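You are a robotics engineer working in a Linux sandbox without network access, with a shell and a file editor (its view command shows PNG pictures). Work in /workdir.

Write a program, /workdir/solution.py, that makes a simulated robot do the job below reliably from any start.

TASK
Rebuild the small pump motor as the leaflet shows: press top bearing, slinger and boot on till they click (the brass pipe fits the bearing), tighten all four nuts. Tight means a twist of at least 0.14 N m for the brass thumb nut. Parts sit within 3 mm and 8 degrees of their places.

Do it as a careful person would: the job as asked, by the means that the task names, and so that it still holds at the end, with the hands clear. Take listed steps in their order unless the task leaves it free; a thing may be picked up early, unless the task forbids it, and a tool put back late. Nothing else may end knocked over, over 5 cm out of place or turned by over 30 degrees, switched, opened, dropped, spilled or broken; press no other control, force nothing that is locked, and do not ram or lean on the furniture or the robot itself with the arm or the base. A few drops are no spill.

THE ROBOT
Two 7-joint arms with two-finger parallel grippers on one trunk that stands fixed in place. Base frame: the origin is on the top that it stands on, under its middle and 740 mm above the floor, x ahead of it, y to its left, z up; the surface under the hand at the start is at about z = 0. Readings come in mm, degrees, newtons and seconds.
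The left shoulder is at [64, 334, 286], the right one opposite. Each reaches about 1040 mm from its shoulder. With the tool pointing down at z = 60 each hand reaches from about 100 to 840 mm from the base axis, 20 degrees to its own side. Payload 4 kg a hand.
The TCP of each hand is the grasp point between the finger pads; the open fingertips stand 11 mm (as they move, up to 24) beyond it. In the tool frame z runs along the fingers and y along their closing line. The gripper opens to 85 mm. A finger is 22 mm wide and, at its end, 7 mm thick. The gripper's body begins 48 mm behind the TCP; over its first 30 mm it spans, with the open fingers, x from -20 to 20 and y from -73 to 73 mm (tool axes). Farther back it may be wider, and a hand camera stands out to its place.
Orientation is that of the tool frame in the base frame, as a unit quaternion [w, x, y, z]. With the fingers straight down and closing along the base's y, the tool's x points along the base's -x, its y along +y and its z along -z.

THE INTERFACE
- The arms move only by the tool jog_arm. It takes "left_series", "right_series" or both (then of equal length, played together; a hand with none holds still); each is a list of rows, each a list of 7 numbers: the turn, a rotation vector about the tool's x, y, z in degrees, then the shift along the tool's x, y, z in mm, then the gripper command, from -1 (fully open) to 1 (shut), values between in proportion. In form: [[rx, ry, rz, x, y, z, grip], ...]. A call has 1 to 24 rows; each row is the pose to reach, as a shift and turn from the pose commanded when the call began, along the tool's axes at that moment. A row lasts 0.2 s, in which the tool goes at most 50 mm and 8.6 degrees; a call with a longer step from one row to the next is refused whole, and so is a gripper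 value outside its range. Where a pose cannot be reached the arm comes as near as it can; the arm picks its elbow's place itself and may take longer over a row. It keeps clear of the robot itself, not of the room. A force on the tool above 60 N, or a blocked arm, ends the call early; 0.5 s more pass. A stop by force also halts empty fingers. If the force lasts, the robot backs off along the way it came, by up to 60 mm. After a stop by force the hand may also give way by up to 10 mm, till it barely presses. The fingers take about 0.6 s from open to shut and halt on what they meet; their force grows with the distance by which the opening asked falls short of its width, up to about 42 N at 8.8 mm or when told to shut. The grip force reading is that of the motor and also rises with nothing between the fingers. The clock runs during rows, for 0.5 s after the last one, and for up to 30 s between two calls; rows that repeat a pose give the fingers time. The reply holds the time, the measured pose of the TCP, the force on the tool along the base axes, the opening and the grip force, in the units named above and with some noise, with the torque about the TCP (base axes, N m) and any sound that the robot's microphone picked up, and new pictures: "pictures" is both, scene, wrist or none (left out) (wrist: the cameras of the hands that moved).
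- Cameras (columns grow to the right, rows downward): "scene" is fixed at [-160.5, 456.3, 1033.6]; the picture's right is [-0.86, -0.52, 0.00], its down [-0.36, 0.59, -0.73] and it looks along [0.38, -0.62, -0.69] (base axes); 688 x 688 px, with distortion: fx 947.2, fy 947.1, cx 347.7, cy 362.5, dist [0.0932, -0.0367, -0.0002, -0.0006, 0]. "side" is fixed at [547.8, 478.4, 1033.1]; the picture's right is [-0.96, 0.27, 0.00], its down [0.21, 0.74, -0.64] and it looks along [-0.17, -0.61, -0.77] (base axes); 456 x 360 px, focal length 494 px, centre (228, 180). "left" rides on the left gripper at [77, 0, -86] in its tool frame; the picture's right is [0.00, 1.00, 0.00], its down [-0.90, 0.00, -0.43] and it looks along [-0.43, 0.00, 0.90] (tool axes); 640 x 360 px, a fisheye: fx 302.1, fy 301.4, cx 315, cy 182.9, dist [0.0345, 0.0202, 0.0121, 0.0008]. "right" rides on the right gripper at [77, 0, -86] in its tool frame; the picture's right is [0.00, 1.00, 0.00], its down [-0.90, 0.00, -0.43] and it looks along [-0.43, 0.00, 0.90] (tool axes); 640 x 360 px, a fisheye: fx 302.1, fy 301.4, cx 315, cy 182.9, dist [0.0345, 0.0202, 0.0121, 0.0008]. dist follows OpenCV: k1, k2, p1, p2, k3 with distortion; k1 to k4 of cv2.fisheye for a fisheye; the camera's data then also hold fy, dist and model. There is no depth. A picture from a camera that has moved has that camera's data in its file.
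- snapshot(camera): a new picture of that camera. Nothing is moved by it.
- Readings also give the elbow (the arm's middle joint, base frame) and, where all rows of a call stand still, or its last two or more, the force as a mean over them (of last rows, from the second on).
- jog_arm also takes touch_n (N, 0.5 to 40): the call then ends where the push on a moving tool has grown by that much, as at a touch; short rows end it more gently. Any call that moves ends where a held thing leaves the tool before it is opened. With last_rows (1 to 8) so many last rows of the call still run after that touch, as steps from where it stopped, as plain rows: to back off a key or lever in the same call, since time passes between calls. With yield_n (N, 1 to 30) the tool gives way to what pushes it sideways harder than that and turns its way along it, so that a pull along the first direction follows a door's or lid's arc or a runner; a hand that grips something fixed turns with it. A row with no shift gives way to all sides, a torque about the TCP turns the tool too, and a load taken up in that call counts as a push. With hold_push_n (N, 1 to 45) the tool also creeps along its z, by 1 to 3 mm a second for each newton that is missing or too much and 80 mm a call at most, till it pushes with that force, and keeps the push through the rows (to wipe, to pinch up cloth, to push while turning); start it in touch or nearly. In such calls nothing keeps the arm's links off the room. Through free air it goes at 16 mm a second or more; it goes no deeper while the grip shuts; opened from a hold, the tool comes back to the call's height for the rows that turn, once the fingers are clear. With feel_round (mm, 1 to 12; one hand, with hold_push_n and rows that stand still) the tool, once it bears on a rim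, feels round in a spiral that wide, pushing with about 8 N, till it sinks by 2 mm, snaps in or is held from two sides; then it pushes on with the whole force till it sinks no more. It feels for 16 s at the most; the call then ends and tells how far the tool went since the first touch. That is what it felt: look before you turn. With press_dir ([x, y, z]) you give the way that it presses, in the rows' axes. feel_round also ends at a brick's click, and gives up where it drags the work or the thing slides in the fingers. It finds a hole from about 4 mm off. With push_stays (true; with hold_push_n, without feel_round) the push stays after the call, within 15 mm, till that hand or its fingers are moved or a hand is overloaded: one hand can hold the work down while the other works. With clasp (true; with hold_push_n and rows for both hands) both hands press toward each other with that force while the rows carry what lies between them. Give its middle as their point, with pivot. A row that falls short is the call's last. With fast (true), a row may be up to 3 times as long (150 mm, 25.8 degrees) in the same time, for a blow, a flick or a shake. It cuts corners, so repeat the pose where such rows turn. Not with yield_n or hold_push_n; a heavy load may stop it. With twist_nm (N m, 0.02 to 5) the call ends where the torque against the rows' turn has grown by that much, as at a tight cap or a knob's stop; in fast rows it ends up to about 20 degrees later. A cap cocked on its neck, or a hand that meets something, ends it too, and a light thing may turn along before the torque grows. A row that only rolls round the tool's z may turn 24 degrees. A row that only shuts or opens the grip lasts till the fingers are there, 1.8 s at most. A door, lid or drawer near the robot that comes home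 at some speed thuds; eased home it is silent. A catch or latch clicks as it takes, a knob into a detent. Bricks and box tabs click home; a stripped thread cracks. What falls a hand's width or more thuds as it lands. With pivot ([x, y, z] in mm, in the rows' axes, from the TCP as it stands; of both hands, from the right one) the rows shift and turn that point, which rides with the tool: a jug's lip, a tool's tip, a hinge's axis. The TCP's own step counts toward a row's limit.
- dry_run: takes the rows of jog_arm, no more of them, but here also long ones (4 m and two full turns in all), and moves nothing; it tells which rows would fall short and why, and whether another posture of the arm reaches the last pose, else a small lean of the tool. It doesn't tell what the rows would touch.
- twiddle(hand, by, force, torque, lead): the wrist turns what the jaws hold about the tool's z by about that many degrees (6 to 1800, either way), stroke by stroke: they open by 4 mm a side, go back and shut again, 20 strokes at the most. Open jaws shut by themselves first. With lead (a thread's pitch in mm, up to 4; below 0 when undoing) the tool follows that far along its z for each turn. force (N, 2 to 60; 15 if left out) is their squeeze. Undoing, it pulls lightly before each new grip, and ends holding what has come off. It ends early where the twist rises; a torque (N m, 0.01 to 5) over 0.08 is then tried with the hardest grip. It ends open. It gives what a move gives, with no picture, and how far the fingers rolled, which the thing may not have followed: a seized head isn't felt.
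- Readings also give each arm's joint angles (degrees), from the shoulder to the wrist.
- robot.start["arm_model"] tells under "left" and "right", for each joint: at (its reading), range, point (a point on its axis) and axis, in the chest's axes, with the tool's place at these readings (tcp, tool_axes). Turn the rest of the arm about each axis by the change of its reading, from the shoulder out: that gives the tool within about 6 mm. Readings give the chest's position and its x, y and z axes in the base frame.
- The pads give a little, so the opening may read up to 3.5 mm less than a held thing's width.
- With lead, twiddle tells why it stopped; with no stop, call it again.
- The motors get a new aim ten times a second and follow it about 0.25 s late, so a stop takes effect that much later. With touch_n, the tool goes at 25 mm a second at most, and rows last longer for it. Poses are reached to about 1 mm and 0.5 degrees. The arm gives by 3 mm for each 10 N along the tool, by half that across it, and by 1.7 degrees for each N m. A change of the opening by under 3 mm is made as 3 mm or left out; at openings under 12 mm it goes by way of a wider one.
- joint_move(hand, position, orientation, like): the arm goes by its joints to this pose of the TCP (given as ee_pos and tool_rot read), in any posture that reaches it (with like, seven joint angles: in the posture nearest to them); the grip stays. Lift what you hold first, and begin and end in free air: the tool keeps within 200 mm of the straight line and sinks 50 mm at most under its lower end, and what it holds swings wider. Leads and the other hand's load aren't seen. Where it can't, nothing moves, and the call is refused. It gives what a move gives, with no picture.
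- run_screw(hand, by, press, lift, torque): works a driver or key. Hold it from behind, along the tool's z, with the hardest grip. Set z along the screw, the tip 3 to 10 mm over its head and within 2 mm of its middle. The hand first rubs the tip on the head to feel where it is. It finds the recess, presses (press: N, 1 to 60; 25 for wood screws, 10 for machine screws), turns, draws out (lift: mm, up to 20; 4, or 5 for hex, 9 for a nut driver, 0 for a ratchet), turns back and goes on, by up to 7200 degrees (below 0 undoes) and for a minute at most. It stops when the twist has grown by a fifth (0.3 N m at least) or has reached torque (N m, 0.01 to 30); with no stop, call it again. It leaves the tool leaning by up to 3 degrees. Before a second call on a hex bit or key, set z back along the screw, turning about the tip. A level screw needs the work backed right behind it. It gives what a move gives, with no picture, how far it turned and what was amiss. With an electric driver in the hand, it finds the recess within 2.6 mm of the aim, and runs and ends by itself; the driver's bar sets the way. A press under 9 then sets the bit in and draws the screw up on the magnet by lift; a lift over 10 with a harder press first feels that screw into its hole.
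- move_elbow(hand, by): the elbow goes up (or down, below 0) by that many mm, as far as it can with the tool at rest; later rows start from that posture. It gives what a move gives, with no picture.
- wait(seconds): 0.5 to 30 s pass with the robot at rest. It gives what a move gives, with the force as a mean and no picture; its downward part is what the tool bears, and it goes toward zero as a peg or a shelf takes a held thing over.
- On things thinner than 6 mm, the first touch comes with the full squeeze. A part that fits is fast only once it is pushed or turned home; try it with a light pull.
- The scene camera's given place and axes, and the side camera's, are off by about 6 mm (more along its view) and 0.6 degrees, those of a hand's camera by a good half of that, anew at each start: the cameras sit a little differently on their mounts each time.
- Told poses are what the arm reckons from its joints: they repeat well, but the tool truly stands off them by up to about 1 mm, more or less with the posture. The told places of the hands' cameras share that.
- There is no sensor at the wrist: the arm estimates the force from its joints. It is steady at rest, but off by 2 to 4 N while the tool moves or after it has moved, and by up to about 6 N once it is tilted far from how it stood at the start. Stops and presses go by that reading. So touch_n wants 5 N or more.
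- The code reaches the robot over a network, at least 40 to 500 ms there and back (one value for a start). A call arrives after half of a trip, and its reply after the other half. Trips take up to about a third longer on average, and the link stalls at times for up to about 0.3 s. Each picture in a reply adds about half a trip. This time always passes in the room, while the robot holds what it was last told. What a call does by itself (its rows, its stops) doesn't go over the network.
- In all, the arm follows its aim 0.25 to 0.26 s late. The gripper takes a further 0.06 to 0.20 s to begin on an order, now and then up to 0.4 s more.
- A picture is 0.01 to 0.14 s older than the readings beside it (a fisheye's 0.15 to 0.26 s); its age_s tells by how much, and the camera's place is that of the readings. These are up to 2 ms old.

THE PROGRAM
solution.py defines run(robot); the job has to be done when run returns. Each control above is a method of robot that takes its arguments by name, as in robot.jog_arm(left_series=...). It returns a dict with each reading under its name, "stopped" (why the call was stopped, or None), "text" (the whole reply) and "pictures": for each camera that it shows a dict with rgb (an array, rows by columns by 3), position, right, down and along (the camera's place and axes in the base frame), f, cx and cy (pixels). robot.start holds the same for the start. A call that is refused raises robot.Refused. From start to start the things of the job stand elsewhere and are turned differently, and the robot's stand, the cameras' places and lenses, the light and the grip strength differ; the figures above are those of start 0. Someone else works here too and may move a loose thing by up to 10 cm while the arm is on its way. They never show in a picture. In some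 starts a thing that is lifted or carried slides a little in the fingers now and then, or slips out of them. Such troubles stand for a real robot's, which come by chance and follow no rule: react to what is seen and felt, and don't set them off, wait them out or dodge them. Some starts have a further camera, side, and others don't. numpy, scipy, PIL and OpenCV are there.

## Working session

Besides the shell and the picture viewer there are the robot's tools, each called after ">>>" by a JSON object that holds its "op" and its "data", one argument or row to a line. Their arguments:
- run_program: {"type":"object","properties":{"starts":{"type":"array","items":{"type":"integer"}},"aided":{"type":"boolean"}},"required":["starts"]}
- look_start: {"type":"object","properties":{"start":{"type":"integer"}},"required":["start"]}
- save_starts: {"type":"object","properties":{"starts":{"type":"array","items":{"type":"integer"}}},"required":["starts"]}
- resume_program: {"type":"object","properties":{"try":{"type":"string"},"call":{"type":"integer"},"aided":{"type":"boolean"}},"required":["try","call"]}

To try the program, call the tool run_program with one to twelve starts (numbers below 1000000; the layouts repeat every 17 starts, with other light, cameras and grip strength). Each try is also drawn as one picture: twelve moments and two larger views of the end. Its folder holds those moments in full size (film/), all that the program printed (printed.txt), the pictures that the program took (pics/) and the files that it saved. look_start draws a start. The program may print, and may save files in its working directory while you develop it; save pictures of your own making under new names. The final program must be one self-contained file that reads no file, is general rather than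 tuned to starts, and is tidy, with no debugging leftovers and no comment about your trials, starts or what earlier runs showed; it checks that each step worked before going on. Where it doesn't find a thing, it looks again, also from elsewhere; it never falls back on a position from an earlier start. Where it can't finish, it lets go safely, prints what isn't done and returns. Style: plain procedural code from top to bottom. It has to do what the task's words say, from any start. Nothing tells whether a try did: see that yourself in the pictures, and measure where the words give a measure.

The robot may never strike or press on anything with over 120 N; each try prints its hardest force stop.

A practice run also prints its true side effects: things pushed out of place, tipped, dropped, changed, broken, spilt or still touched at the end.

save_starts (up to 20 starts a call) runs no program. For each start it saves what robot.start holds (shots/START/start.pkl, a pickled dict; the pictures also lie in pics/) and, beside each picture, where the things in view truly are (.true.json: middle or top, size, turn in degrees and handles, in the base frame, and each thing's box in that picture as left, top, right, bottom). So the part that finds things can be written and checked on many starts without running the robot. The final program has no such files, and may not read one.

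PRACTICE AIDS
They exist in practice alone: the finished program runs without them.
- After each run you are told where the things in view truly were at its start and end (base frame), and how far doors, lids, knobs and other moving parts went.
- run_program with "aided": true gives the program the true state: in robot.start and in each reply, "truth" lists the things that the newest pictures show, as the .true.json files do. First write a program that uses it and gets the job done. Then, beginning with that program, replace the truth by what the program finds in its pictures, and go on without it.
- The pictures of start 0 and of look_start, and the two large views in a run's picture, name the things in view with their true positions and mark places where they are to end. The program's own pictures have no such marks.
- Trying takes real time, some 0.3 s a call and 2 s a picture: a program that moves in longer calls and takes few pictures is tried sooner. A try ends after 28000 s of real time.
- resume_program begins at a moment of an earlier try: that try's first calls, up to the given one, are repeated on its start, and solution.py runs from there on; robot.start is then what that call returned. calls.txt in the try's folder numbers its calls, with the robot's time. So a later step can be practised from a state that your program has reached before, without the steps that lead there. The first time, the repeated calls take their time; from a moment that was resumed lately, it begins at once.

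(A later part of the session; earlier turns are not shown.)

```bash
cd /workdir; cat dev/src/50_arm.py dev/src/55_survey.py
```

```text
# ---------------------------------------------------------------- moving the arm

class Trouble(Exception):
    """A step that could not be done."""


def call(control, **arguments):
    """Calls the robot, and keeps track of the pose that the hand is told to hold."""
    try:
        reply = getattr(S.robot, control)(**arguments)
    except S.robot.Refused as refusal:
        S.aim, S.aim_axes = tool()
        raise Trouble('the robot refused a move (%s)' % refusal)
    S.reply = {**{k: v for k, v in S.reply.items() if k.startswith(('left_', 'right_'))}, **reply}
    tcp, axes = tool()
    S.aim = np.where(np.abs(tcp - S.aim) > 1.5, tcp, S.aim)
    if np.linalg.norm(turn_between(axes, S.aim_axes)) > 1.5:
        S.aim_axes = axes
    note(control, arguments)  #DBG
    if S.held and opening() < S.held.width - 2.5:
        kind, S.held = S.held.kind, None
        raise Trouble('the %s slipped out of the fingers' % kind)
    return S.reply


def tool(hand='right'):
    w, x, y, z = S.reply[hand + '_tool_rot']
    return np.array(S.reply[hand + '_ee_pos'], float), Rotation.from_quat([x, y, z, w]).as_matrix()


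def here():
    heading = bearing_of([-S.aim_axes[1, 1], S.aim_axes[0, 1]])
    return np.array([*S.aim, heading, -math.degrees(math.asin(S.aim_axes[:2, 2] @ unit(heading)))])


def raised(pose, by):
    return pose + [0, 0, by, 0, 0]


def opening():
    return S.reply['right_width']


def arm_points(q):
    """The tool's place and axes, and each joint's place and axis, at these joint angles."""
    turn, shift, points, axes = np.eye(3), np.zeros(3), [], []
    for angle, rest, point, axis in zip(q, S.arm.at, S.arm.points, S.arm.axes):
        points.append(turn @ point + shift)
        axes.append(turn @ axis)
        step = turn_about(axis, angle - rest)
        turn, shift = turn @ step, turn @ (point - step @ point) + shift
    return turn @ S.arm.tcp + shift, turn @ S.arm.tool, np.array(points), np.array(axes)


def solve_joints(pose, swing):
    """Joint angles that reach the pose with the upper arm twisted by about that much, or None."""
    goal = tool_axes(*pose[3:])
    side = bearing_of((pose[:3] - 310 * goal[:, 2])[:2] - S.base)
    q = np.array([side - swing, 15, swing, 100, 0, 60, wrap(pose[3] - side)])
    for i in range(30):
        tcp, axes, points, joints = arm_points(q)
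        error = np.r_[(pose[:3] - tcp) / 300, Rotation.from_matrix(goal @ axes.T).as_rotvec()]
        if np.abs(error).max() < 1e-3 and i > 8:
            return q
        slope = np.vstack([np.cross(joints, tcp - points).T / 300, joints.T])
        inverse = slope.T @ np.linalg.inv(slope @ slope.T + 1e-3 * np.eye(6))
        upright = np.radians(q - swing) * [0, 0, -0.4 * (i < 8), 0, 0, 0, 0]
        step = inverse @ (error - slope @ upright) + upright
        q = np.clip(q + np.degrees(step) * min(1, 0.4 / np.abs(step).max()), *(S.arm.range + [2.5, -2.5]).T)
    return None


def posture(pose):
    """Joint angles that reach the pose with the elbow up and off the wall, or None."""
    for swing in (0, 35, -35, 70, -70):
        q = solve_joints(pose, swing)
        if q is None and not swing or q is not None and arm_points(q)[2][[3, 5], 1].min() > S.wall + 62:
            return q
    return None


def reachable(*poses):
    return all(posture(pose) is not None for pose in poses)


def jog(pose, step=40, hold=0, width=None, pictures='none', **options):
    """Moves straight to the pose and stays there for some rows. Returns why it was stopped, or None."""
    if width is not None:
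        S.width = width
    turn, shift = turn_between(S.aim_axes, tool_axes(*pose[3:])), (pose[:3] - S.aim) @ S.aim_axes
    turn *= np.linalg.norm(turn) > 0.5
    count = min(max(1, math.ceil(np.linalg.norm(shift) / step), math.ceil(np.linalg.norm(turn) / 8)), 24 - hold)
    rows = [[*(np.r_[turn, shift] * min(1, (i + 1) / count)).tolist(), float(np.clip(1 - S.width / 42.5, -1, 1))]
            for i in range(count + hold)]
    S.aim, S.aim_axes = pose[:3], S.aim_axes @ Rotation.from_rotvec(turn, degrees=True).as_matrix()
    return call('jog_arm', right_series=rows, pictures=pictures, **options)['stopped']


def move(pose, **options):
    """Moves straight to a pose in free air."""
    if jog(pose, **options):
        raise Trouble('the hand met something')


def look(pose, **options):
    """Goes to a pose close by and takes a picture there."""
    stopped = jog(pose, hold=2, pictures='wrist', **options)
    picture = call('snapshot', camera='right')['pictures'] if stopped else S.reply['pictures']
    keep(picture['right'])  #DBG
    return hand_view(picture['right'], *tool(), opening())


def joint_move(pose, q):
    S.aim, S.aim_axes = pose[:3], tool_axes(*pose[3:])
    x, y, z, w = Rotation.from_matrix(S.aim_axes).as_quat().tolist()
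    if call('joint_move', hand='right', position=pose[:3].tolist(), orientation=[w, x, y, z], like=q.tolist())['stopped']:
        raise Trouble('the arm met something')


def grip(width):
    jog(here(), width=width)


def load_points(tcp, axes):
    """Points on the foot and the top of the held part."""
    if not S.held:
        return np.array([tcp])
    reach, top = reach_of(S.held.kind), height_of(S.held.kind)
    rims = np.vstack([circle(0, 0, z, r, 12)[:, :3] for z, r in ((0, reach), (0, reach / 3), (top, reach))])
    return (rims @ S.held.axes.T + S.held.foot) @ axes.T + tcp


def way_is_clear(room, a, b, least):
    """Whether the arm has this much room while its joints go from angles a to b; a tight way may be tighter at its ends."""
    (first, _, joints, _), last = arm_points(a), arm_points(b)[0]
    wall = min(S.wall + 58, joints[[3, 5], 1].min() - 3)
    count = 2 + int(np.abs(b - a).max() / 2)
    for t in sorted(np.linspace(0, 1, count + 1), key=lambda t: t * count % 5):
        tcp, axes, points, _ = arm_points(a + (b - a) * t)
        low = tcp - [0, 0, 12 * min(1, 8 * t, 8 - 8 * t)]
        need = least if least > 6 else min(least, np.linalg.norm(tcp - [first, last], axis=1).min() / 4 - 1.5)
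        if (np.linalg.norm(tcp - first - (last - first) * t) > 170 or points[[3, 5], 1].min() < wall
                or min(hand_gap(room, low, axes, opening()), gap(room, load_points(low, axes))) < need):
            return False
    return True


def find_route(room, goal, least):
    """The shortest clear route: straight up, by the joints through any stops, and straight down to the goal."""
    start, now = here(), np.array(S.reply['right_joint angles'])
    hang = start[2] - min(load_points(*tool())[:, 2].min(), start[2] - 25)
    ups, downs = ([raised(pose, by) for by in sorted({max(0, z + hang - pose[2]) for z in (0, 60, 100, 140, 180, 220)})]
                  for pose in (start, goal))
    sides, vias = [bearing_of(pose[:2] - S.base) for pose in (start, goal)], []
    rolls = [wrap(pose[3] - side) for pose, side in zip((start, goal), sides)]
    for t, swing, reach, z in np.random.default_rng(0).random((40, 4)):
        side = np.interp(t, (0, 1), sides) + 50 * (swing - 0.5)
        vias.append(np.array([*(S.base + (250 + 250 * reach) * unit(side)), 110 + 150 * z + hang,
                              side + np.interp(t, (0, 1), rolls), 0]))
    poses = ups + downs + vias
    angles = functools.lru_cache(None)(lambda i: posture(poses[i]) if i else now)
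    ends = range(len(ups), len(ups) + len(downs))
    queue, done = [((poses[i][2] - start[2]) / 5 + 10 * (i > 0), [i]) for i in range(len(ups))], set()
    while queue:
        cost, route = heapq.heappop(queue)
        i = route[-1]
        if i == -1:
            route[-1] = len(ups)
            return [(poses[k], angles(k)) for k in route]
        if i in done or angles(i) is None or len(route) > 1 and not way_is_clear(room, angles(route[-2]), angles(i), least):
            continue
        done.add(i)
        if i in ends:
            heapq.heappush(queue, (cost, route + [-1]))
        for k in range(len(ups), len(poses)):
            extra = (poses[k][2] - goal[2]) / 5 + 10 * (k > ends[0]) if k in ends else 150 + k
            heapq.heappush(queue, (cost + extra + 1, route + [k]))
    return None


def travel(goal, width=None):
    """Goes to a pose in free air, clear of everything on the bench; if it can, also of where parts may have gone.

    The empty fingers are set to the width before the hand comes down.
    """
    routes = (find_route(free_room(margin=margin), goal, least) for margin, least in ((100, 15), (0, 15), (0, 6), (0, 2)))
    route = next(filter(None, routes), None)
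    log('travel', goal, route and [pose[:3].round().tolist() for pose, _ in route[:-1]])
    if not route:
        raise Trouble('no way leads to where the hand has to go')
    if route[0][0][2] > here()[2] + 1:
        move(route[0][0])
    for pose, q in route[1:-1]:
        joint_move(pose, q)
    if width is not None:
        S.width = width
        if here()[2] > goal[2] + 3 and opening() > width + 15:
            grip(width)
    if here()[2] > goal[2] + 3:
        move(goal)


def read_arm(start):
    model, chest = start['arm_model']['right'], np.array(start['chest position'])
    axes = np.array(model['axis'], float)
    S.arm = SimpleNamespace(
        at=model['at'], range=np.array(model['range'], float), points=np.array(model['point']) + chest,
        axes=axes / np.linalg.norm(axes, axis=1, keepdims=True), tcp=np.array(model['tcp']) + chest,
        tool=np.array(model['tool_axes'], float).T)
    S.base = S.arm.points[0, :2]

# ---------------------------------------------------------------- looking the bench over

# Rounds of views: the hand's height and heading, and its places relative to the jig.
SURVEYS = [
    (300, 0, [(60, 30), (60, -150), (60, -330), (-130, -330), (-250, -350), (-130, -150), (-130, 30), (-220, 90)]),
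    (260, -90, [(-250, 200), (-80, 200), (90, 170), (90, -60), (-60, -60), (-200, -20), (-60, -230), (90, -250), (-200, -300)]),
]


def park_left():
    """Swings the left hand round its shoulder, out of the right one's way."""
    tcp, axes = tool('left')
    shoulder = S.base * [1, -1]
    side, reach = bearing_of(tcp[:2] - shoulder), np.linalg.norm(tcp[:2] - shoulder)
    way = [[*(shoulder + (reach + (310 - reach) * t) * unit(side + (30 - side) * t)), tcp[2] + (380 - tcp[2]) * t]
           for t in np.linspace(0, 1, 21)[1:]]
    call('jog_arm', left_series=[[0, 0, 0, *((p - tcp) @ axes).tolist(), -1] for p in way], fast=True, pictures='none')


def view_from(pose):
    """Takes a picture from high over the bench, or returns None where the arm can't go there."""
    pose = np.array(pose, float)
    q = posture(pose)
    if q is None or S.heights is not None and hand_gap(free_room(), pose[:3], tool_axes(*pose[3:]), 85) < 8:
        return None
    if S.heights is None:
        joint_move(pose, q)
    else:
        travel(pose)
    return look(pose, width=85)


def find_jig():
    """Finds the jig, and learns from views of it how the hand's camera sits on its mount."""
    rough = rough_jig([read_picture(picture) for picture in S.reply['pictures'].values()])
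    park_left()
    cams = []
    for y in (None, -250, 0, -450):
        if y is not None:
            cams.append(view_from([380, y, 380, 0, 0]))
            rough = rough_jig(cams + [read_picture(call('snapshot', camera='scene')['pictures']['scene'])])
        if rough is not None:
            first = 90 if S.reply['right_joint angles'][6] > 0 else -90
            views = [view_from([*rough, z, heading, 0]) for heading, z in ((first, 180), (0, 290), (-first, 180), (0, 180))]
            views = [cam for cam in views if cam]
            mount, S.jig, S.jig_yaw, quality = calibrate(views, rough)
            if quality > 0.45 and len(views) > 2:
                S.mount, S.bench = mount, S.jig[2]
                return [mounted(cam, mount) for cam in views]
    raise Trouble('the jig was not found')


def bench_ground():
    return ground_grid(S.jig[:2] + [-420, -490], S.jig[:2] + [190, 240])


def wanted():
    """The kinds of all the parts that should be on the bench."""
    return [kind for kind in SHAPES if kind != 'pipe' or not S.pipe
            for _ in range(COUNTS.get(kind, 1) - S.fitted.count(kind))]


def survey(cams):
    """Finds the parts and maps what else is on the bench. Where one is missing, it looks again from elsewhere."""
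    for z, heading, spots in SURVEYS:
        for xy in S.jig[:2] + spots:
            if np.linalg.norm(xy - S.base) > 200:
                cams += filter(None, [view_from([*xy, z, heading, 0])])
        S.loose = find_parts(cams, wanted(), bench_ground())
        log('found', len(S.loose), 'of', len(wanted()), [(p.kind, p.xy.round().tolist(), round(p.sure, 2)) for p in S.loose])
        map_bench(cams)
        if len(S.loose) == len(wanted()):
            break
    for part in S.loose:
        if part.kind == 'stator':
            part.yaw = nameplate(cams, part.xy)[0]
```

```bash
cd /workdir; cat dev/src/60_pick.py dev/src/70_fit.py
```

```text
# ---------------------------------------------------------------- taking parts and putting them down

def grasp_pose(kind, xy, heading, lean):
    """The pose that holds a part standing at xy; a leaning hand holds it near the fingers' low corner."""
    radius, height, floor = GRIPS[kind]
    across = np.clip(lean / 4, -9, 9)
    height = max(height, floor + 1.5 + (11 - abs(across)) * math.sin(math.radians(abs(lean))))
    tcp = np.array([*xy, S.bench + height]) - tool_axes(heading, lean) @ [across, 0, fingertip(2 * radius)]
    return np.array([*tcp, heading, lean])


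def backed(pose, by):
    return pose - np.r_[tool_axes(*pose[3:])[:, 2] * by, 0, 0]


def hover_pose(kind, grasp):
    return backed(grasp, height_of(kind) - GRIPS[kind][1] + 32 + (35 if radius_of(kind) > 25 else 0))


def suits_jig(kind, yaw):
    """Whether a part with this yaw in the hand can be fitted: on the stator the fingers must pass between the studs."""
    return kind != 'stator' or abs(wrap(yaw, 90)) < 17 and abs(wrap(yaw)) > 45


def grasps(part, room):
    """Yields the poses and openings with which the part can be taken: upright ones first, then leaning ones."""
    around = [part.yaw + turn for turn in range(0, 360, 5)]
    fitting = [heading for heading in around if suits_jig(part.kind, part.yaw - heading)]
    for leans, headings, least in (([0], fitting, 2), (range(-60, 46, 5), around, 0)):
        options = []
        for lean, heading, margin in itertools.product(leans, headings, (6, 3)):
            pose, width = grasp_pose(part.kind, part.xy, heading, lean), min(85, 2 * (GRIPS[part.kind][0] + margin))
            side = (pose[:2] + 310 * math.sin(math.radians(lean)) * unit(heading)) - S.base
            if np.linalg.norm(side) > 200 and abs(wrap(heading - bearing_of(side))) < 170:
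                spare = hand_gap(room, pose[:3], tool_axes(heading, lean), width)
                if spare > least:
                    options.append((abs(lean) / 4 + 40 / spare + 12 / margin + abs(wrap(heading)) / 90, pose, width))
        for _, pose, width in sorted(options, key=lambda o: o[0]):
            if reachable(pose, hover_pose(part.kind, pose)):
                yield pose, width


def can_take(part, room):
    return next(grasps(part, room), None) is not None


def face_nameplate(part):
    """Looks at the stator from its sides until it is clear which way its nameplate faces."""
    cams, tried, aim, room = [], [], part.yaw, free_room()
    for _ in range(7):
        poses = [np.array([*(part.xy + out * unit(side)), z, side + turn, 0])
                 for side in range(0, 360, 15) for out, z, turn in ((60, 150, 0), (100, 230, 0), (190, 260, 180))
                 if all(abs(wrap(side - old)) > 25 for old in tried)]
        poses.sort(key=lambda p: abs(wrap(bearing_of(p[:2] - part.xy) - aim)) + p[2] / 4)
        pose = next((p for p in poses if hand_gap(room, p[:3], tool_axes(*p[3:]), 85) > 12 and reachable(p)), None)
        if pose is None:
            break
        tried.append(bearing_of(pose[:2] - part.xy))
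        cams.append(view_from(pose))
        xy, sure = examine(cams, 'stator', part.xy)
        part.yaw, doubt, seen = nameplate(cams, xy)
        log('nameplate', part.yaw, doubt, xy - part.xy, sure)
        if doubt < 9:
            return
        aim = part.yaw if doubt < 90 else np.convolve(np.tile(seen, 3), np.hanning(121), 'same')[360:720].argmin()
    if not cams or doubt > 30:
        raise Trouble('the nameplate of the stator was not found')


def gauge(cam, slide):
    """Measures how the held part sits in the fingers; it may have slid along its axis by about that much."""
    held, tall = S.held, height_of(S.held.kind) > 50
    middle = held.foot + held.axes[:, 2] * (GRIPS[held.kind][1] + 3)

    def sits(x):
        tilt = turn_about((0, 1, 0), x[3])
        return middle + x[:3] + tilt @ (held.foot - middle), tilt @ held.axes

    def seen(x):
        foot, axes = sits(x)
        return cam.tcp + cam.tool @ foot, cam.tool @ axes

    spread = np.array([1.5, 0.15 if len(S.centres) > 1 else 0.7, slide, min(slide, 1.5) if tall else 0.01])
    prior = np.array([0, np.median(S.centres or [0]) - held.foot[1], 0, 0])
    steps = np.stack(np.meshgrid(*(np.arange(-n, n + 1) * 0.5 for n in (8, round(3 * spread[1]), round(6 * slide)))), -1)
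    steps, options = steps.reshape(-1, 3), []
    for tilt in range(-12, 13) if tall and slide > 1 else [0]:
        origin, axes = seen(prior + [0, 0, 0, tilt])
        edges = in_view(cam, placed(part_outline(held.kind, (cam.eye - origin) @ axes), origin, axes))
        scores = edge_score(cam, edges, steps @ cam.tool.T) - 0.002 * (steps ** 2).sum(1) - 0.004 * abs(tilt)
        options.append((scores.max(), prior + [*steps[scores.argmax()], tilt], placed(edges, -origin @ axes, axes.T)))
    score, start, edges = max(options, key=lambda o: o[0])
    x, share = fit_edges(lambda x: [(cam, placed(edges, *seen(x)))], start, spread, (2, 1.5, 1.5), prior)
    log('gauge', held.kind, round(score, 2), x.round(2).tolist(), share)
    if share > 0.3:
        held.foot, held.axes = sits(x)
        if radius_of(held.kind) >= 15 and slide < 1:
            S.centres.append(held.foot[1])
    versus_truth()  #DBG


def close_on(kind):
    """Shuts the fingers on a part and returns a picture of it."""
    cam = look(here(), width=0)
    if abs(opening() + 1 - 2 * GRIPS[kind][0]) > 3:
        raise Trouble('the fingers missed the ' + kind)
    return cam


def take(part):
    """Takes a part from the bench and lifts it a little. A neighbour that is in the way is set aside first."""
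    if not can_take(part, free_room([part])):
        for other in sorted(S.loose, key=lambda p: np.linalg.norm(p.xy - part.xy))[1:5]:
            if other.kind != 'pipe' and can_take(part, free_room([part, other])) and can_take(other, free_room([other])):
                take(other)
                set_aside(away_from=part.xy)
                break
    pose, width = next(grasps(part, free_room([part])), (None, None))
    if pose is None:
        raise Trouble('the hand has no room to take the ' + part.kind)
    log('take', part.kind, pose, width)
    hover = hover_pose(part.kind, pose)
    travel(hover, width)
    if not pinpoint(look(hover), part):
        raise Trouble('the %s is no longer where it was' % part.kind)
    pose = grasp_pose(part.kind, part.xy, *pose[3:])
    move(backed(pose, height_of(part.kind) - GRIPS[part.kind][1] + 5))
    move(pose, step=4, touch_n=9)
    cam = close_on(part.kind)
    S.held = SimpleNamespace(kind=part.kind, foot=([*part.xy, S.bench] - cam.tcp) @ cam.tool * [1, 0, 1],
                             axes=tool_axes(*pose[3:]).T @ spin(part.yaw), width=opening(), tight=part.tight,
                             home=part.xy, heading=pose[3])
    S.loose = [p for p in S.loose if p is not part]
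    gauge(cam, 0.2)
    move(raised(here(), 30), step=15)


def held_lean():
    return bearing_of(-S.held.axes[[2, 0], 2])


def held_yaw(heading):
    """Which way the held part faces when the hand has this heading."""
    return bearing_of(tool_axes(heading, held_lean()) @ S.held.axes[:, 0])


def holding_at(foot, heading):
    """The pose at which the held part stands upright with its foot at that point."""
    return np.array([*(foot - tool_axes(heading, held_lean()) @ S.held.foot), heading, held_lean()])


def held_foot():
    tcp, axes = tool()
    return tcp + axes @ S.held.foot


def depth():
    return held_foot()[2] - S.bench


def sink(pose):
    """Lowers the hand to the pose, or until what it holds bears on something."""
    for _ in range(4):
        before = here()[2]
        if before > pose[2] + 9:
            jog(raised(pose, 7), step=4, touch_n=7)
        jog(raised(pose, max(0, here()[2] - 9 - pose[2])), step=1, touch_n=5)
        if here()[2] < pose[2] + 5 or here()[2] > before - 3:
            return


def let_go(margin=5):
    kind, S.held = S.held.kind, None
    grip(min(85, 2 * (GRIPS[kind][0] + margin)))


def put_down(xy, heading):
    """Stands the held part on the bench."""
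    held, spot = S.held, np.array([*xy, S.bench])
    travel(raised(holding_at(spot, heading), 30))
    gauge(look(here()), 1.5)
    move(raised(holding_at(spot, heading), 16))
    sink(raised(holding_at(spot, heading), -3))
    if depth() > 4:
        draw_disc(S.heights, xy, reach_of(held.kind), depth() + 5)
        raise Trouble('something is in the way of the ' + held.kind)
    part = SimpleNamespace(kind=held.kind, xy=held_foot()[:2], yaw=held_yaw(heading), tight=held.tight)
    S.loose.append(part)
    let_go()
    move(hover_pose(part.kind, here()))
    return part


def set_aside(away_from=None):
    """Stands the held part on a free spot where the upright hand can take it."""
    room, kind, now, options = free_room(finished=True), S.held.kind, here(), []
    for spot in ground_grid(S.jig[:2] + [-330, -430], S.jig[:2] + [130, 240], 15).reshape(-1, 3):
        spare = gap(room, np.array([spot])) - reach_of(kind)
        if spare > 15 and 275 < np.linalg.norm(spot[:2] - S.base) < 600 and (
                away_from is None or np.linalg.norm(spot[:2] - away_from) > 130):
            detour = np.linalg.norm(spot[:2] - now[:2]) / 10 + np.linalg.norm(spot - S.jig) / 20
            options.append((detour + max(0, S.wall + 260 - spot[1]) / 2 - min(spare, 60), spot))
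    for _, spot in sorted(options, key=lambda o: o[0]):
        turned = now[3] + bearing_of(spot[:2] - S.base) - bearing_of(now[:2] - S.base)
        for heading in turned + np.array([0, 30, -30, 60, -60]):
            again = wrap(held_yaw(heading) + 90, 180) if kind == 'stator' else 0
            poses = holding_at(spot, heading), grasp_pose(kind, spot[:2], again, 0)
            width = min(85, 2 * GRIPS[kind][0] + 12)
            if all(hand_gap(room, p[:3], tool_axes(*p[3:]), width) > 10 and reachable(p, backed(p, 130)) for p in poses):
                log('set aside', kind, poses[0])
                return put_down(spot[:2], heading)
    raise Trouble('there is no free spot for the ' + kind)


def loose(kind):
    """The part of this kind that is nearest to the jig; a bearing that proved tight comes last."""
    parts = [p for p in S.loose if p.kind == kind]
    if not parts:
        raise Trouble('the %s was not found' % kind)
    return min(parts, key=lambda p: (p.tight, np.linalg.norm(p.xy - S.jig[:2])))


def fetch(kind):
    """Takes a part of this kind with the hand upright; one that needs a leaning hand is first stood elsewhere."""
    part = loose(kind)
    if kind == 'stator':
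        face_nameplate(part)
    for _ in range(3):
        take(part)
        if abs(held_lean()) < 3 and suits_jig(kind, held_yaw(0)):
            return
        part = set_aside()
    raise Trouble('the %s could not be taken upright' % kind)


# ---------------------------------------------------------------- fitting parts

def lower_onto(xy, entry, seat, heading):
    """Lowers the held part over a point of the jig, from its entry height until its foot is at its seat."""
    def at(z):
        return holding_at(on_jig(*xy, z), heading)

    travel(at(entry + 20))
    for count in range(3):
        gauge(look(at(entry + 20), step=15), 1.5)
        move(at(entry + 6))
        sink(at(seat - 2))
        if count and depth() > seat + 2.5:
            jog(here(), hold=3, hold_push_n=8, feel_round=3)
            sink(np.r_[here()[:2], at(seat - 2)[2:]])
        log('foot', (held_foot() - on_jig(*xy)).round(1).tolist(), 'seat', seat)
        if depth() < seat + 2.5:
            return
        move(raised(here(), entry + 6 - depth()), step=10)
    raise Trouble('the %s does not go down to its seat' % S.held.kind)


def inspect(kind, xy, seat, heading):
    """Looks from above at a part's place on the jig. Returns whether the part sits there."""
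    pose = np.array([*on_jig(*xy, max(seat + height_of(kind) + 60, 135 + 60 * ('rotor' in S.fitted))), heading, 0])
    if np.linalg.norm(pose[:2] - here()[:2]) < 6:
        move(raised(here(), pose[2] - here()[2]), step=25)
    else:
        travel(pose)
    cam, heights, scores = look(pose, width=max(S.width, 45)), np.arange(-8, 26, 2), []
    if kind == 'spring':
        return edge_score(cam, circle(*on_jig(0, 0, 23), 11.8), disc_grid(1, 0.5)).max() > 0.25
    for z in seat + heights:
        origin = on_jig(*xy, z)
        edges = part_outline(kind, cam.eye - origin)
        edges = in_view(cam, placed(edges[edges[:, 2] > height_of(kind) - (5 if kind == 'fan' else 25)], origin, np.eye(3)))
        scores.append(edge_score(cam, edges, disc_grid(1, 0.5)).max())
    score = np.array(scores)[abs(heights) <= 2].max()
    log('inspect', kind, round(score, 2), round(max(scores), 2), heights[np.argmax(scores)])
    if kind in ('rotor', 'fan', 'sleeve', 'bearing', 'bell') and seat + height_of(kind) > 100:
        find_tip(cam)
    return score > 0.2 and score > 0.85 * max(scores)


def find_tip(cam):
    """Measures where the tip of the shaft is; it leans a little until the end bell is on."""
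    origin, shifts = on_jig(0, 0, SHAFT_TOP - height_of('rotor')), disc_grid(5, 0.5)
    edges = part_outline('rotor', cam.eye - origin)
    edges = edges[edges[:, 2] > 112]
    scores = edge_score(cam, placed(edges, origin, np.eye(3)), shifts)
    x, share = fit_edges(lambda x: [(cam, placed(edges, origin + x, np.eye(3)))], shifts[scores.argmax()], [2, 2, 0.3])
    log('tip', x.round(2).tolist(), share, scores.max())
    if share > 0.3:
        S.tip = x[:2] @ spin(S.jig_yaw)[:2, :2]


def shift_by(shift):
    """Shifts the pose that the hand is told to hold, whatever it bears on."""
    count = min(20, math.ceil(np.linalg.norm(shift)))
    grip_order = float(np.clip(1 - S.width / 42.5, -1, 1))
    rows = [[0, 0, 0, *(shift @ S.aim_axes * min(1, (i + 1) / count)).tolist(), grip_order] for i in range(count + 2)]
    return call('jog_arm', right_series=rows, pictures='none')


def push_home():
    """Pushes down, harder step by step, until a click is heard. The hand leans in to make up for the arm's give."""
    start, clicked, count = here(), False, 0
    step = 3.5 * np.r_[-0.16 * unit(bearing_of(start[:2] - S.base) + 10), -1]
    while not clicked and count < 10 and S.reply['right_ft_force'][2] < 36:
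        clicked, count = 'snap' in str(shift_by(step).get('heard')), count + 1
    shift_by(-count * step)
    return clicked


def press_top(xy, top, heading):
    """Presses with the shut fingertips on what stands at a point of the jig. Returns whether it clicked."""
    pose = np.array([*on_jig(*xy, top + fingertip(0)), heading, 0])
    if np.linalg.norm(pose[:2] - here()[:2]) > 6 or abs(wrap(heading - here()[3])) > 20:
        travel(raised(pose, 25))
    move(raised(pose, 25))
    move(raised(pose, 6), width=0, hold=3)
    jog(raised(pose, -6), step=1, touch_n=5)
    log('touch', tool()[0][2] - fingertip(0) - S.bench, 'expected', top)
    clicked = abs(here()[2] - pose[2]) < 4 and push_home()
    move(raised(here(), 35), step=10)
    return clicked


def hand_pose_over(rotor):
    """A pose from which a bearing can be slid onto the rotor where it stands on the bench, or None."""
    room = free_room([rotor])
    for heading in sorted(range(-150, 151, 15), key=abs):
        low = raised(grasp_pose('bearing', rotor.xy, heading, 0), 85)
        if hand_gap(room, low[:3], tool_axes(heading, 0), 30) > 12 and reachable(low, raised(low, 100)):
            return low
    return None


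def is_tight(rotor):
    """Tries the held bearing lightly on the rotor's shaft: a press fit stops at its seat, a plain one slides past."""
    pose = hand_pose_over(rotor)
    if pose is None:
        raise Trouble('there is no room over the rotor')

    def at(z):
        return holding_at(np.array([*rotor.xy, S.bench + z]), pose[3])

    travel(at(185))
    cam = look(at(185))
    gauge(cam, 1.5)
    blank_out(cam, load_points(cam.tcp, cam.tool))
    if not pinpoint(cam, rotor):
        raise Trouble('the rotor is no longer where it was')
    move(at(170))
    move(at(142), step=15)
    sink(at(88))
    reached = depth()
    log('dry fit', reached)
    move(at(150), step=8)
    if reached > 99:
        raise Trouble('the bearing does not go onto the shaft')
    return reached > 91.5


def fetch_plain_bearing():
    """The two bearings look alike, but only one is a press fit on the shaft. This takes the other."""
    if not any(p.tight for p in S.loose):
        if hand_pose_over(loose('rotor')) is None:
            take(loose('rotor'))
            set_aside()
        fetch('bearing')
        S.held.tight = is_tight(loose('rotor'))
        if not S.held.tight:
            return
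        set_aside()
    fetch('bearing')


def screw(degrees):
    """Turns the nut between the fingers by that much, or until it is tight. Returns how far, and whether it is."""
    rolled, tight, S.held = 0, False, None
    for _ in range(8):
        if tight or rolled > degrees - 20:
            break
        reply = call('twiddle', hand='right', by=min(degrees - rolled, 1800), lead=PITCH, torque=0.2)
        rolled, tight = rolled + reply['fingers rolled'], 'torque asked' in str(reply['stopped'])
    S.width = opening()
    return rolled, tight


def stud_heading(stud):
    return wrap(bearing_of(stud) + 90, 180)
```

```bash
cd /workdir; cat dev/src/90_main.py; cat dev/fake.py; cat dev/drops.py; cat dev/v.py; cat dev/exp2.py
```

```text
# ---------------------------------------------------------------- the steps of the leaflet

def fit(kind, xy, entry, release, seat, heading=0):
    """Fits a part at a point of the jig (the shaft's tip if None): lowers it, lets go, and checks where it sits."""
    xy = S.tip if xy is None else xy
    lost = wanted().count(kind) > sum(p.kind == kind for p in S.loose)
    if not (lost and inspect(kind, xy, seat, heading)):
        if kind == 'bearing' and kind not in S.fitted:
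            fetch_plain_bearing()
        else:
            fetch(kind)
        turn = {'stator': wrap(180 + S.jig_yaw - held_yaw(0)), 'bell': wrap(S.jig_yaw - held_yaw(0), 90)}.get(kind, heading)
        lower_onto(xy, entry, release, turn)
        if kind == 'nut':
            screw(1500)
        else:
            if kind == 'slinger' and push_home():
                S.clicked.append(kind)
            let_go()
        if not inspect(kind, xy, seat, here()[3]):
            raise Trouble('the %s does not sit in its place' % kind)
    S.fitted.append(kind)


def clear_the_jig():
    """Moves those parts away from the jig that the hand could not take, or would brush, as the motor grows."""
    room = free_room(S.loose, finished=True)
    for part in list(S.loose):
        distance = np.linalg.norm(part.xy - S.jig[:2])
        if part.kind not in ('spring', 'stator', 'pipe') and distance < 170 and any(part is p for p in S.loose):
            if part.kind == 'rotor' and distance < 125 or not can_take(part, room):
                take(part)
                set_aside()


def set_pipe_on():
    """Stands the pipe on the top bearing."""
    take(loose('pipe'))
    heading = next((h for h in sorted(range(-150, 151, 30), key=abs)
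                    if reachable(*(holding_at(on_jig(0, 0, z), h) for z in (125, 180)))), 0)
    lower_onto(S.tip, SHAFT_TOP, 125.7, heading)
    S.pipe = SimpleNamespace(held=S.held, pose=here())
    let_go()
    move(hover_pose('pipe', here()))


def press_bearing():
    if not press_top(S.tip, 190, 0):
        raise Trouble('the top bearing did not click')


def put_pipe_back():
    """Takes the pipe off the shaft and stands it where it stood."""
    held = S.pipe.held
    pose = raised(S.pipe.pose, -1.2)
    travel(hover_pose('pipe', pose), 2 * GRIPS['pipe'][0] + 12)
    move(backed(pose, 22), hold=2)
    move(pose, step=4, touch_n=9)
    close_on('pipe')
    S.held = held
    move(raised(here(), 50), step=10)
    S.pipe = None
    put_down(held.home, held.heading)


def tighten_nuts():
    """Tightens the nuts crosswise, round after round, until none of them turns any more."""
    firm = 0
    for stud in [STUDS[i] for i in (0, 2, 1, 3)] * 4:
        pose = raised(grasp_pose('nut', on_jig(*stud)[:2], stud_heading(stud), 0), 120.5)
        travel(raised(pose, 45), 2 * GRIPS['nut'][0] + 11)
        move(raised(pose, 14))
        move(pose, step=4, touch_n=9)
        rolled, tight = screw(3000)
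        if not (inspect('nut', stud, 120, here()[3]) and tight):
            raise Trouble('a nut does not tighten')
        firm = firm + 1 if rolled < 25 else 1
        if firm == 4:
            return
    raise Trouble('the nuts keep turning')


def press_slinger():
    """Presses the slinger once more where it has not clicked yet."""
    if 'slinger' not in S.clicked:
        pose = raised(grasp_pose('slinger', S.jig[:2], 0, 0), 131.5)
        travel(raised(pose, 45), 28)
        move(pose, step=4, touch_n=9)
        close_on('slinger')
        clicked = push_home()
        grip(28)
        move(raised(here(), 50), step=15)
        if not clicked:
            raise Trouble('the slinger did not click')


def press_boot():
    if not press_top(CUP, 83.5, 90):
        raise Trouble('the boot did not click')


# Each step: what it does, its function and that function's arguments.
STEPS = [
    ('clear the room round the jig', clear_the_jig),
    ('fit the wave spring', fit, 'spring', (0, 0), 27, 26, 14),
    ('fit the bottom bearing', fit, 'bearing', (0, 0), 27, 24.5, 22),
    ('fit the stator', fit, 'stator', (0, 0), STUD_TOP, 22, 22),
    ('fit the rotor', fit, 'rotor', (0, 0), 106, 22, 22),
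    ('fit the fan', fit, 'fan', None, SHAFT_TOP, 76, 76),
    ('fit the sleeve', fit, 'sleeve', None, SHAFT_TOP, 103.5, 103.5),
    ('fit the top bearing', fit, 'bearing', None, SHAFT_TOP, 117, 116.7),
    ('set the pipe on the top bearing', set_pipe_on),
    ('press the top bearing on', press_bearing),
    ('put the pipe back', put_pipe_back),
    ('fit the end bell', fit, 'bell', (0, 0), SHAFT_TOP, 98, 98),
    *[('fit spacer %d' % (i + 1), fit, 'spacer', stud, STUD_TOP, 110, 110, stud_heading(stud)) for i, stud in enumerate(STUDS)],
    *[('run on nut %d' % (i + 1), fit, 'nut', stud, STUD_TOP, 124.8, 121.5, stud_heading(stud)) for i, stud in enumerate(STUDS)],
    ('tighten the nuts', tighten_nuts),
    ('fit the slinger', fit, 'slinger', None, SHAFT_TOP, 131.5, 130.5),
    ('press the slinger on', press_slinger),
    ('fit the capacitor', fit, 'capacitor', CUP, 32, 12, 12, 90),
    ('fit the boot', fit, 'boot', CUP, 76, 62.7, 62.7, 90),
    ('press the boot on', press_boot),
]


def get_clear():
    """Lifts the hand straight out of whatever it was at, and puts down what it holds."""
    if not S.held:
        grip(min(85, opening() + 8))
    low = min(load_points(*tool())[:, 2].min(), here()[2] - 25) - S.bench
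    over_jig = np.linalg.norm(here()[:2] - S.jig[:2]) < 110
    rise = (SHAFT_TOP + 15 if over_jig else 70) - low
    if rise > 0 and jog(raised(here(), rise), step=5, touch_n=15) and S.held:
        let_go()
        jog(raised(here(), rise), step=5, touch_n=15)
    if S.held and S.held.kind == 'pipe':
        put_down(S.held.home, S.held.heading)
    if S.held:
        set_aside()


def attempt(step, *arguments):
    """Does a step. After a trouble it gets clear, looks the bench over anew and tries again."""
    for count in range(5):
        try:
            if count:
                get_clear()
                survey([])
            return step(*arguments)
        except Trouble as trouble:
            print('Trouble: %s.' % trouble)
            log('TROUBLE', trouble)
    raise Trouble('five tries failed')


def run(robot):
    vars(S).update(robot=robot, reply=robot.start, mount=np.zeros(6), heights=None, wall=-999, held=None, pipe=None,
                   width=85, centres=[], loose=[], fitted=[], clicked=[], tip=np.zeros(2))
    S.aim, S.aim_axes = tool()
    read_arm(robot.start)
    steps = list(STEPS)
    try:
        if not restore(steps):  #DBG
         survey(find_jig())
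        while steps:
            checkpoint(len(STEPS) - len(steps), steps[0][0])  #DBG
            attempt(*steps[0][1:])
            steps.pop(0)
    except Trouble as trouble:
        print('Stopped: %s. Not done: %s.' % (trouble, '; '.join(step[0] for step in steps)))
    try:
        if S.heights is not None:
            get_clear()
            view_from([*(S.jig[:2] + [0, -60]), 300, 0, 0])
    except Trouble as trouble:
        print('The hand could not be drawn clear: %s.' % trouble)
    if not steps:
        print('The motor is rebuilt.')
# offline logic test: python3 dev/fake.py [layouts]
exec(open('dev/v.py').read())
import copy,os
QUIET=not os.environ.get('V')
def states():
    out={}
    for d in sorted(glob.glob('runs/02[23]_start*')):
        out[int(d.split('start')[1])%17]=load(d+'/state_0.pkl')
    ref=out[0]
    for s,o in load('dev/state007.pkl').items():
        if s not in out:
            n=copy.deepcopy(ref); n.update({k:o[k] for k in ('heights','wall','jig','jig_yaw','bench','loose','corner')})
            for p in n['loose']: p.tight=False; p.yaw=0.
            for p in n['loose']:
                if p.kind=='stator': p.yaw=[t['yaw'] for t in truth(s) if 'stator' in t['name']][0]+180
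            out[s]=n
    for o in out.values():
        o['heights'][o['heights']==11]=8
    return dict(sorted(out.items()))
class Fake:
    class Refused(Exception): pass
    def __init__(s,q):
        s.q=q; s.p,s.R=arm_points(q)[:2]; s.w=85; s.t=0; s.n=0; s.pics=0; s.jm=0; s.short=[]
    def reply(s,**k):
        s.n+=1; x,y,z,w=Rotation.from_matrix(s.R).as_quat()
        return {'right_ee_pos':s.p.tolist(),'right_tool_rot':[w,x,y,z],'right_width':s.w,'right_ft_force':[0,0,0],'right_joint angles':s.q.tolist(),'stopped':None,'pictures':{'right':None},'time_s':s.t,**k}
    def track(s):
        for i in range(40):
            tcp,axes,points,joints=arm_points(s.q)
            e=np.r_[(s.p-tcp)/300,Rotation.from_matrix(s.R@axes.T).as_rotvec()]
            if abs(e).max()<1e-3: break
            J=np.vstack([np.cross(joints,tcp-points).T/300,joints.T]); st=J.T@np.linalg.solve(J@J.T+1e-4*np.eye(6),e)
            s.q=np.clip(s.q+np.degrees(st)*min(1,.2/abs(st).max()),*S.arm.range.T)
        else: s.short.append((STEP[0],s.p.round().tolist()))
        if arm_points(s.q)[2][[3,5],1].min()<S.wall+50: s.short.append(('wall',STEP[0]))
    def jog_arm(s,right_series,pictures,**k):
        assert 1<=len(right_series)<=24
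        rows=np.array(right_series); d=np.diff(np.vstack([np.zeros(7),rows]),axis=0)
        assert np.linalg.norm(d[:,3:6],axis=1).max()<=50 and np.linalg.norm(d[:,:3],axis=1).max()<=8.6
        r=rows[-1]; s.p=s.p+s.R@r[3:6]; s.R=s.R@Rotation.from_rotvec(r[:3],degrees=True).as_matrix(); s.track()
        w=(1-r[6])*42.5
        s.w=w if w>0 else (2*GRIPS[KIND[0]][0] if KIND[0] else 0)
        s.t+=0.2*len(rows)+1; s.pics+=pictures!='none'
        return s.reply(heard='snap')
    def joint_move(s,hand,position,orientation,like):
        s.t+=abs(np.array(like)-s.q).max()/20+1; s.jm+=1
        s.q=np.array(like); s.p=np.array(position); w,x,y,z=orientation; s.R=Rotation.from_quat([x,y,z,w]).as_matrix(); return s.reply()
    def twiddle(s,hand,by,lead,torque):
        turn=-100 if s.q[6]>0 else 100
        s.R=s.R@spin(-turn); s.q[6]+=turn; s.track(); s.w=33
        if by<1700: return s.reply(**{'fingers rolled':min(by,850)})
        s.tw=getattr(s,'tw',0)+1
        return s.reply(**{'fingers rolled':500 if s.tw<5 else 3,'stopped':'the torque asked for'})
KIND=[None]; STEP=[0]; EV=[]
def note(*a): pass
def keep(*a): pass
def versus_truth(): pass
def hand_view(picture,tcp,axes,width): return SimpleNamespace(tcp=tcp,tool=axes,eye=tcp+axes@[77,0,-86])
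def pinpoint(cam,part): return True
def gauge(cam,slide): pass
def blank_out(*a): pass
def examine(cams,kind,xy): return xy,1
def nameplate(cams,xy): return [p.yaw for p in S.loose if p.kind=='stator'][0],0,0
def in_view(cam,e): return e
def edge_score(*a): return np.array([1.])
def find_tip(cam): pass
def map_bench(cams): pass
def find_parts(*a): return S.loose
_close=close_on
def close_on(kind): KIND[0]=kind; return _close(kind)
_press=press_top
def press_top(*a):
    KIND[0]=None
    global jog
    j=jog
    def jj(pose,**k): return j(raised(pose,6) if k.get('touch_n')==5 else pose,**k)
    jog=jj
    try: return _press(*a)
    finally: jog=j
_tight=is_tight
def is_tight(r): _tight(r); return TIGHT
_aside=set_aside
def set_aside(**k): EV.append('%s:%s(%d)'%(STEP[0],S.held.kind,held_lean())); return _aside(**k)
_route=find_route
ROUTES=[]
def find_route(room,goal,least):
    r=_route(room,goal,least); ROUTES.append(0 if r is None else len(r)); return r
if __name__=='__main__':
  for s,st in states().items():
    if sys.argv[1:] and str(s) not in sys.argv[1:]: continue
    vars(S).clear(); vars(S).update(copy.deepcopy(st)); TIGHT=s%2; EV.clear(); ROUTES.clear()
    pose=np.array([*(S.jig[:2]+[-130,30]),300,0,0]); S.robot=F=Fake(posture(pose)); S.reply=F.reply(); S.aim,S.aim_axes=tool(); t0=time.time(); ok='OK'
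    for i,step in enumerate(STEPS):
        STEP[0]=i; log('===',step[0])
        try: step[1](*step[2:])
        except Trouble as e: ok='FAIL %s: %s'%(step[0],e); break
    else:
        get_clear(); view_from([*(S.jig[:2] + [0, -60]), 300, 0, 0])
    print(s,ok,'t %.0f calls %d jm %d pics %d cpu %.0f'%(F.t,F.n,F.jm,F.pics,time.time()-t0),'noroute',ROUTES.count(0),'via',sum(r>3 for r in ROUTES),' '.join(EV),F.short[:3],flush=True)
# index of the drop experiment: list of dict(run,kind,h,xy,pics,truth)
exec(open('/workdir/dev/v.py').read())
import re,os
def drops():
    if os.path.exists('dev/drops.pkl'): return load('dev/drops.pkl')
    out=[]
    for d in sorted(glob.glob('runs/026_start*')):
        cur=None
        for l in open(d+'/log.txt'):
            m=re.search(r'picture (\d+) (fallen (\w+) (\d+) (\S+) (\S+))',l)
            if m:
                if cur is None or cur['tag']!=m.group(2):
                    cur=dict(tag=m.group(2),run=d[5:],kind=m.group(3),h=int(m.group(4)),xy=np.array([float(m.group(5)),float(m.group(6))]),pics=[]); out.append(cur)
                cur['pics'].append(int(m.group(1)))
    for c in out:
        v=load(f"runs/{c['run']}/p{c['pics'][-1]:03d}.pkl"); before=load(f"runs/{c['run']}/p{c['pics'][0]-1:03d}.pkl")['truth']
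        ts=[t for t in v['truth'] if c['kind'] in t['name'] and not any(np.linalg.norm(np.array(t['centre'])-b['centre'])<1.5 and b['tilt']==t['tilt'] and np.linalg.norm(t['centre'][:2]-c['xy'])>5 for b in before)]
        c['truth']=min(ts,key=lambda t:np.linalg.norm(t['centre'][:2]-c['xy'])) if ts else None
    pickle.dump(out,open('dev/drops.pkl','wb')); return out
# offline loader: exec(open('dev/v.py').read())
import pickle,glob,json,sys,time
for _f in sorted(glob.glob('/workdir/dev/src/*.py')):
    if 'dbg' not in _f: exec(compile(open(_f).read(),_f,'exec'))
np.set_printoptions(suppress=True,precision=2,linewidth=170)
QUIET=False
def log(*a):
    if not QUIET: print(*a)
def load(p): return pickle.load(open(p,'rb'))
def grid(ims,n,path='v/a.png'):
    h=max(i.shape[0] for i in ims); w=max(i.shape[1] for i in ims)
    ims=[cv2.copyMakeBorder(np.ascontiguousarray(i),0,h-i.shape[0],0,w-i.shape[1],0) for i in ims]
    while len(ims)%n: ims.append(ims[0]*0)
    cv2.imwrite(path,np.vstack([np.hstack(ims[i:i+n]) for i in range(0,len(ims),n)])[...,::-1])
def truth(s): return json.load(open(f'/workdir/shots/{s%17}/pics/000_scene.true.json'))['things']
def crop(cam,centre,half,px=300,edges=None,found=None,gamma=0.7):
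    u=project(cam,np.array(centre,float)); k=px/(2*half*302/np.linalg.norm(np.array(centre)-cam.eye))
    M=np.array([[-k,0,px/2+k*u[0]],[0,-k,px/2+k*u[1]]])
    im=cv2.warpAffine((255*(cam.rgb/255.)**gamma).astype(np.uint8),M,(px,px),flags=cv2.INTER_CUBIC)
    if edges is not None:
        for i,p in enumerate(project(cam,edges[:,:3])):
            good=found is None or (np.linalg.norm(p-found[1][i])<0.7 and found[2][i]>0.2)
            cv2.circle(im,tuple(np.round(M@[*p,1]).astype(int).tolist()),1 if px>=250 else 0,(255,0,255) if good else (0,255,255),-1)
    return im
def show(i,centre,half,px=300):
    cam,edges=S.dbg[0][i]; return crop(cam,centre,half,px,edges,S.dbg[1][i])
def pic(run,n):
    v=load(glob.glob(f'/workdir/runs/{run}*/p{n:03d}.pkl')[0]); S.mount=v['mount']; S.held=v['held']; S.jig=v['jig']; S.jig_yaw=v['jig_yaw']; S.bench=0 if v['jig'] is None else v['jig'][2]
    cam=hand_view(v,v['tcp'],v['R'],v['width']); cam.v=v; return cam
def zoom(run,ns,box=(215,100,415,330),k=1.6,cols=4,gamma=0.7):
    grid([cv2.resize((255*(pic(run,n).rgb[box[1]:box[3],box[0]:box[2]]/255.)**gamma).astype(np.uint8),None,fx=k,fy=k,interpolation=cv2.INTER_CUBIC) for n in ns],cols)

def run(robot):
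    vars(S).update(robot=robot, reply=robot.start, mount=np.zeros(6), heights=None, wall=-999, held=None, pipe=None,
                   width=85, centres=[], loose=[], fitted=[], clicked=[], tip=np.zeros(2))
    S.aim, S.aim_axes = tool()
    read_arm(robot.start)
    survey(find_jig())
    checkpoint(0, '')
    rng = np.random.default_rng(int(abs(S.mount[0]) * 1e4))
    for part in sorted(S.loose, key=lambda p: height_of(p.kind) + 100 * (p.kind in ('rotor',))):
        try:
            if part.kind == 'stator' and rng.random() < 0.5: continue
            g = next(grasps(part, free_room([part])), None)
            if g is None or abs(g[0][4]) > 30: continue
            TAG[0] = 'take'
            take(part)
            h = rng.choice([45, 100, 170, 170]); kind = part.kind
            a = here(); a[2] += h - depth()
            move(a)
            for k in range(12):
                d = np.r_[unit(rng.random() * 360) * 25, 0, 0, 0]
                if all(hand_gap(free_room(), (a + s * d)[:3], tool_axes(*a[3:]), 60) > 5 and reachable(a + s * d) for s in (-1, 1, 2)): break
            else: d = 0 * d
            move(a - d)
            w = min(85, opening() + 10); S.held = None; S.width = w
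            rows = [[0, 0, 0, *((d[:3] * 0.75 * (i + 1)) @ S.aim_axes).tolist(), -1. if 0 else (1. if i < 1 else float(1 - w / 42.5))] for i in range(4)]
            call('jog_arm', right_series=rows + rows[-1:] * 6, pictures='none')
            move(raised(here(), max(0, 200 - here()[2])))
            S.loose.append(part)
            TAG[0] = 'fallen %s %d %.1f %.1f' % (kind, h, *part.xy)
            n = 0
            for out, turn in ((0, 0), (70, 100), (70, -100), (70, 180), (70, 0)):
                side = bearing_of(part.xy - S.base)
                pose = np.array([*(part.xy + out * unit(side + turn)), 170 + 40 * (kind == 'rotor'), side, 0])
                if n < 3 and hand_gap(free_room(), pose[:3], tool_axes(*pose[3:]), 85) > 10 and reachable(pose):
                    view_from(pose); n += 1
            ts = [t for t in S.reply['truth'] if kind in t['name']]
            t = min(ts, key=lambda t: np.linalg.norm(t['centre'][:2] - part.xy)) if ts else None
            log('DROP', kind, h, t and (np.array(t['centre']) - [*part.xy, 0]), t and t['tilt'], t and t['yaw'])
        except Trouble as e:
            log('TROUBLE', e)
            try:
                if S.held: let_go()
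                get_clear()
            except Trouble: pass
    TAG[0] = 'survey'
    try: survey([])
    except Trouble: pass
```

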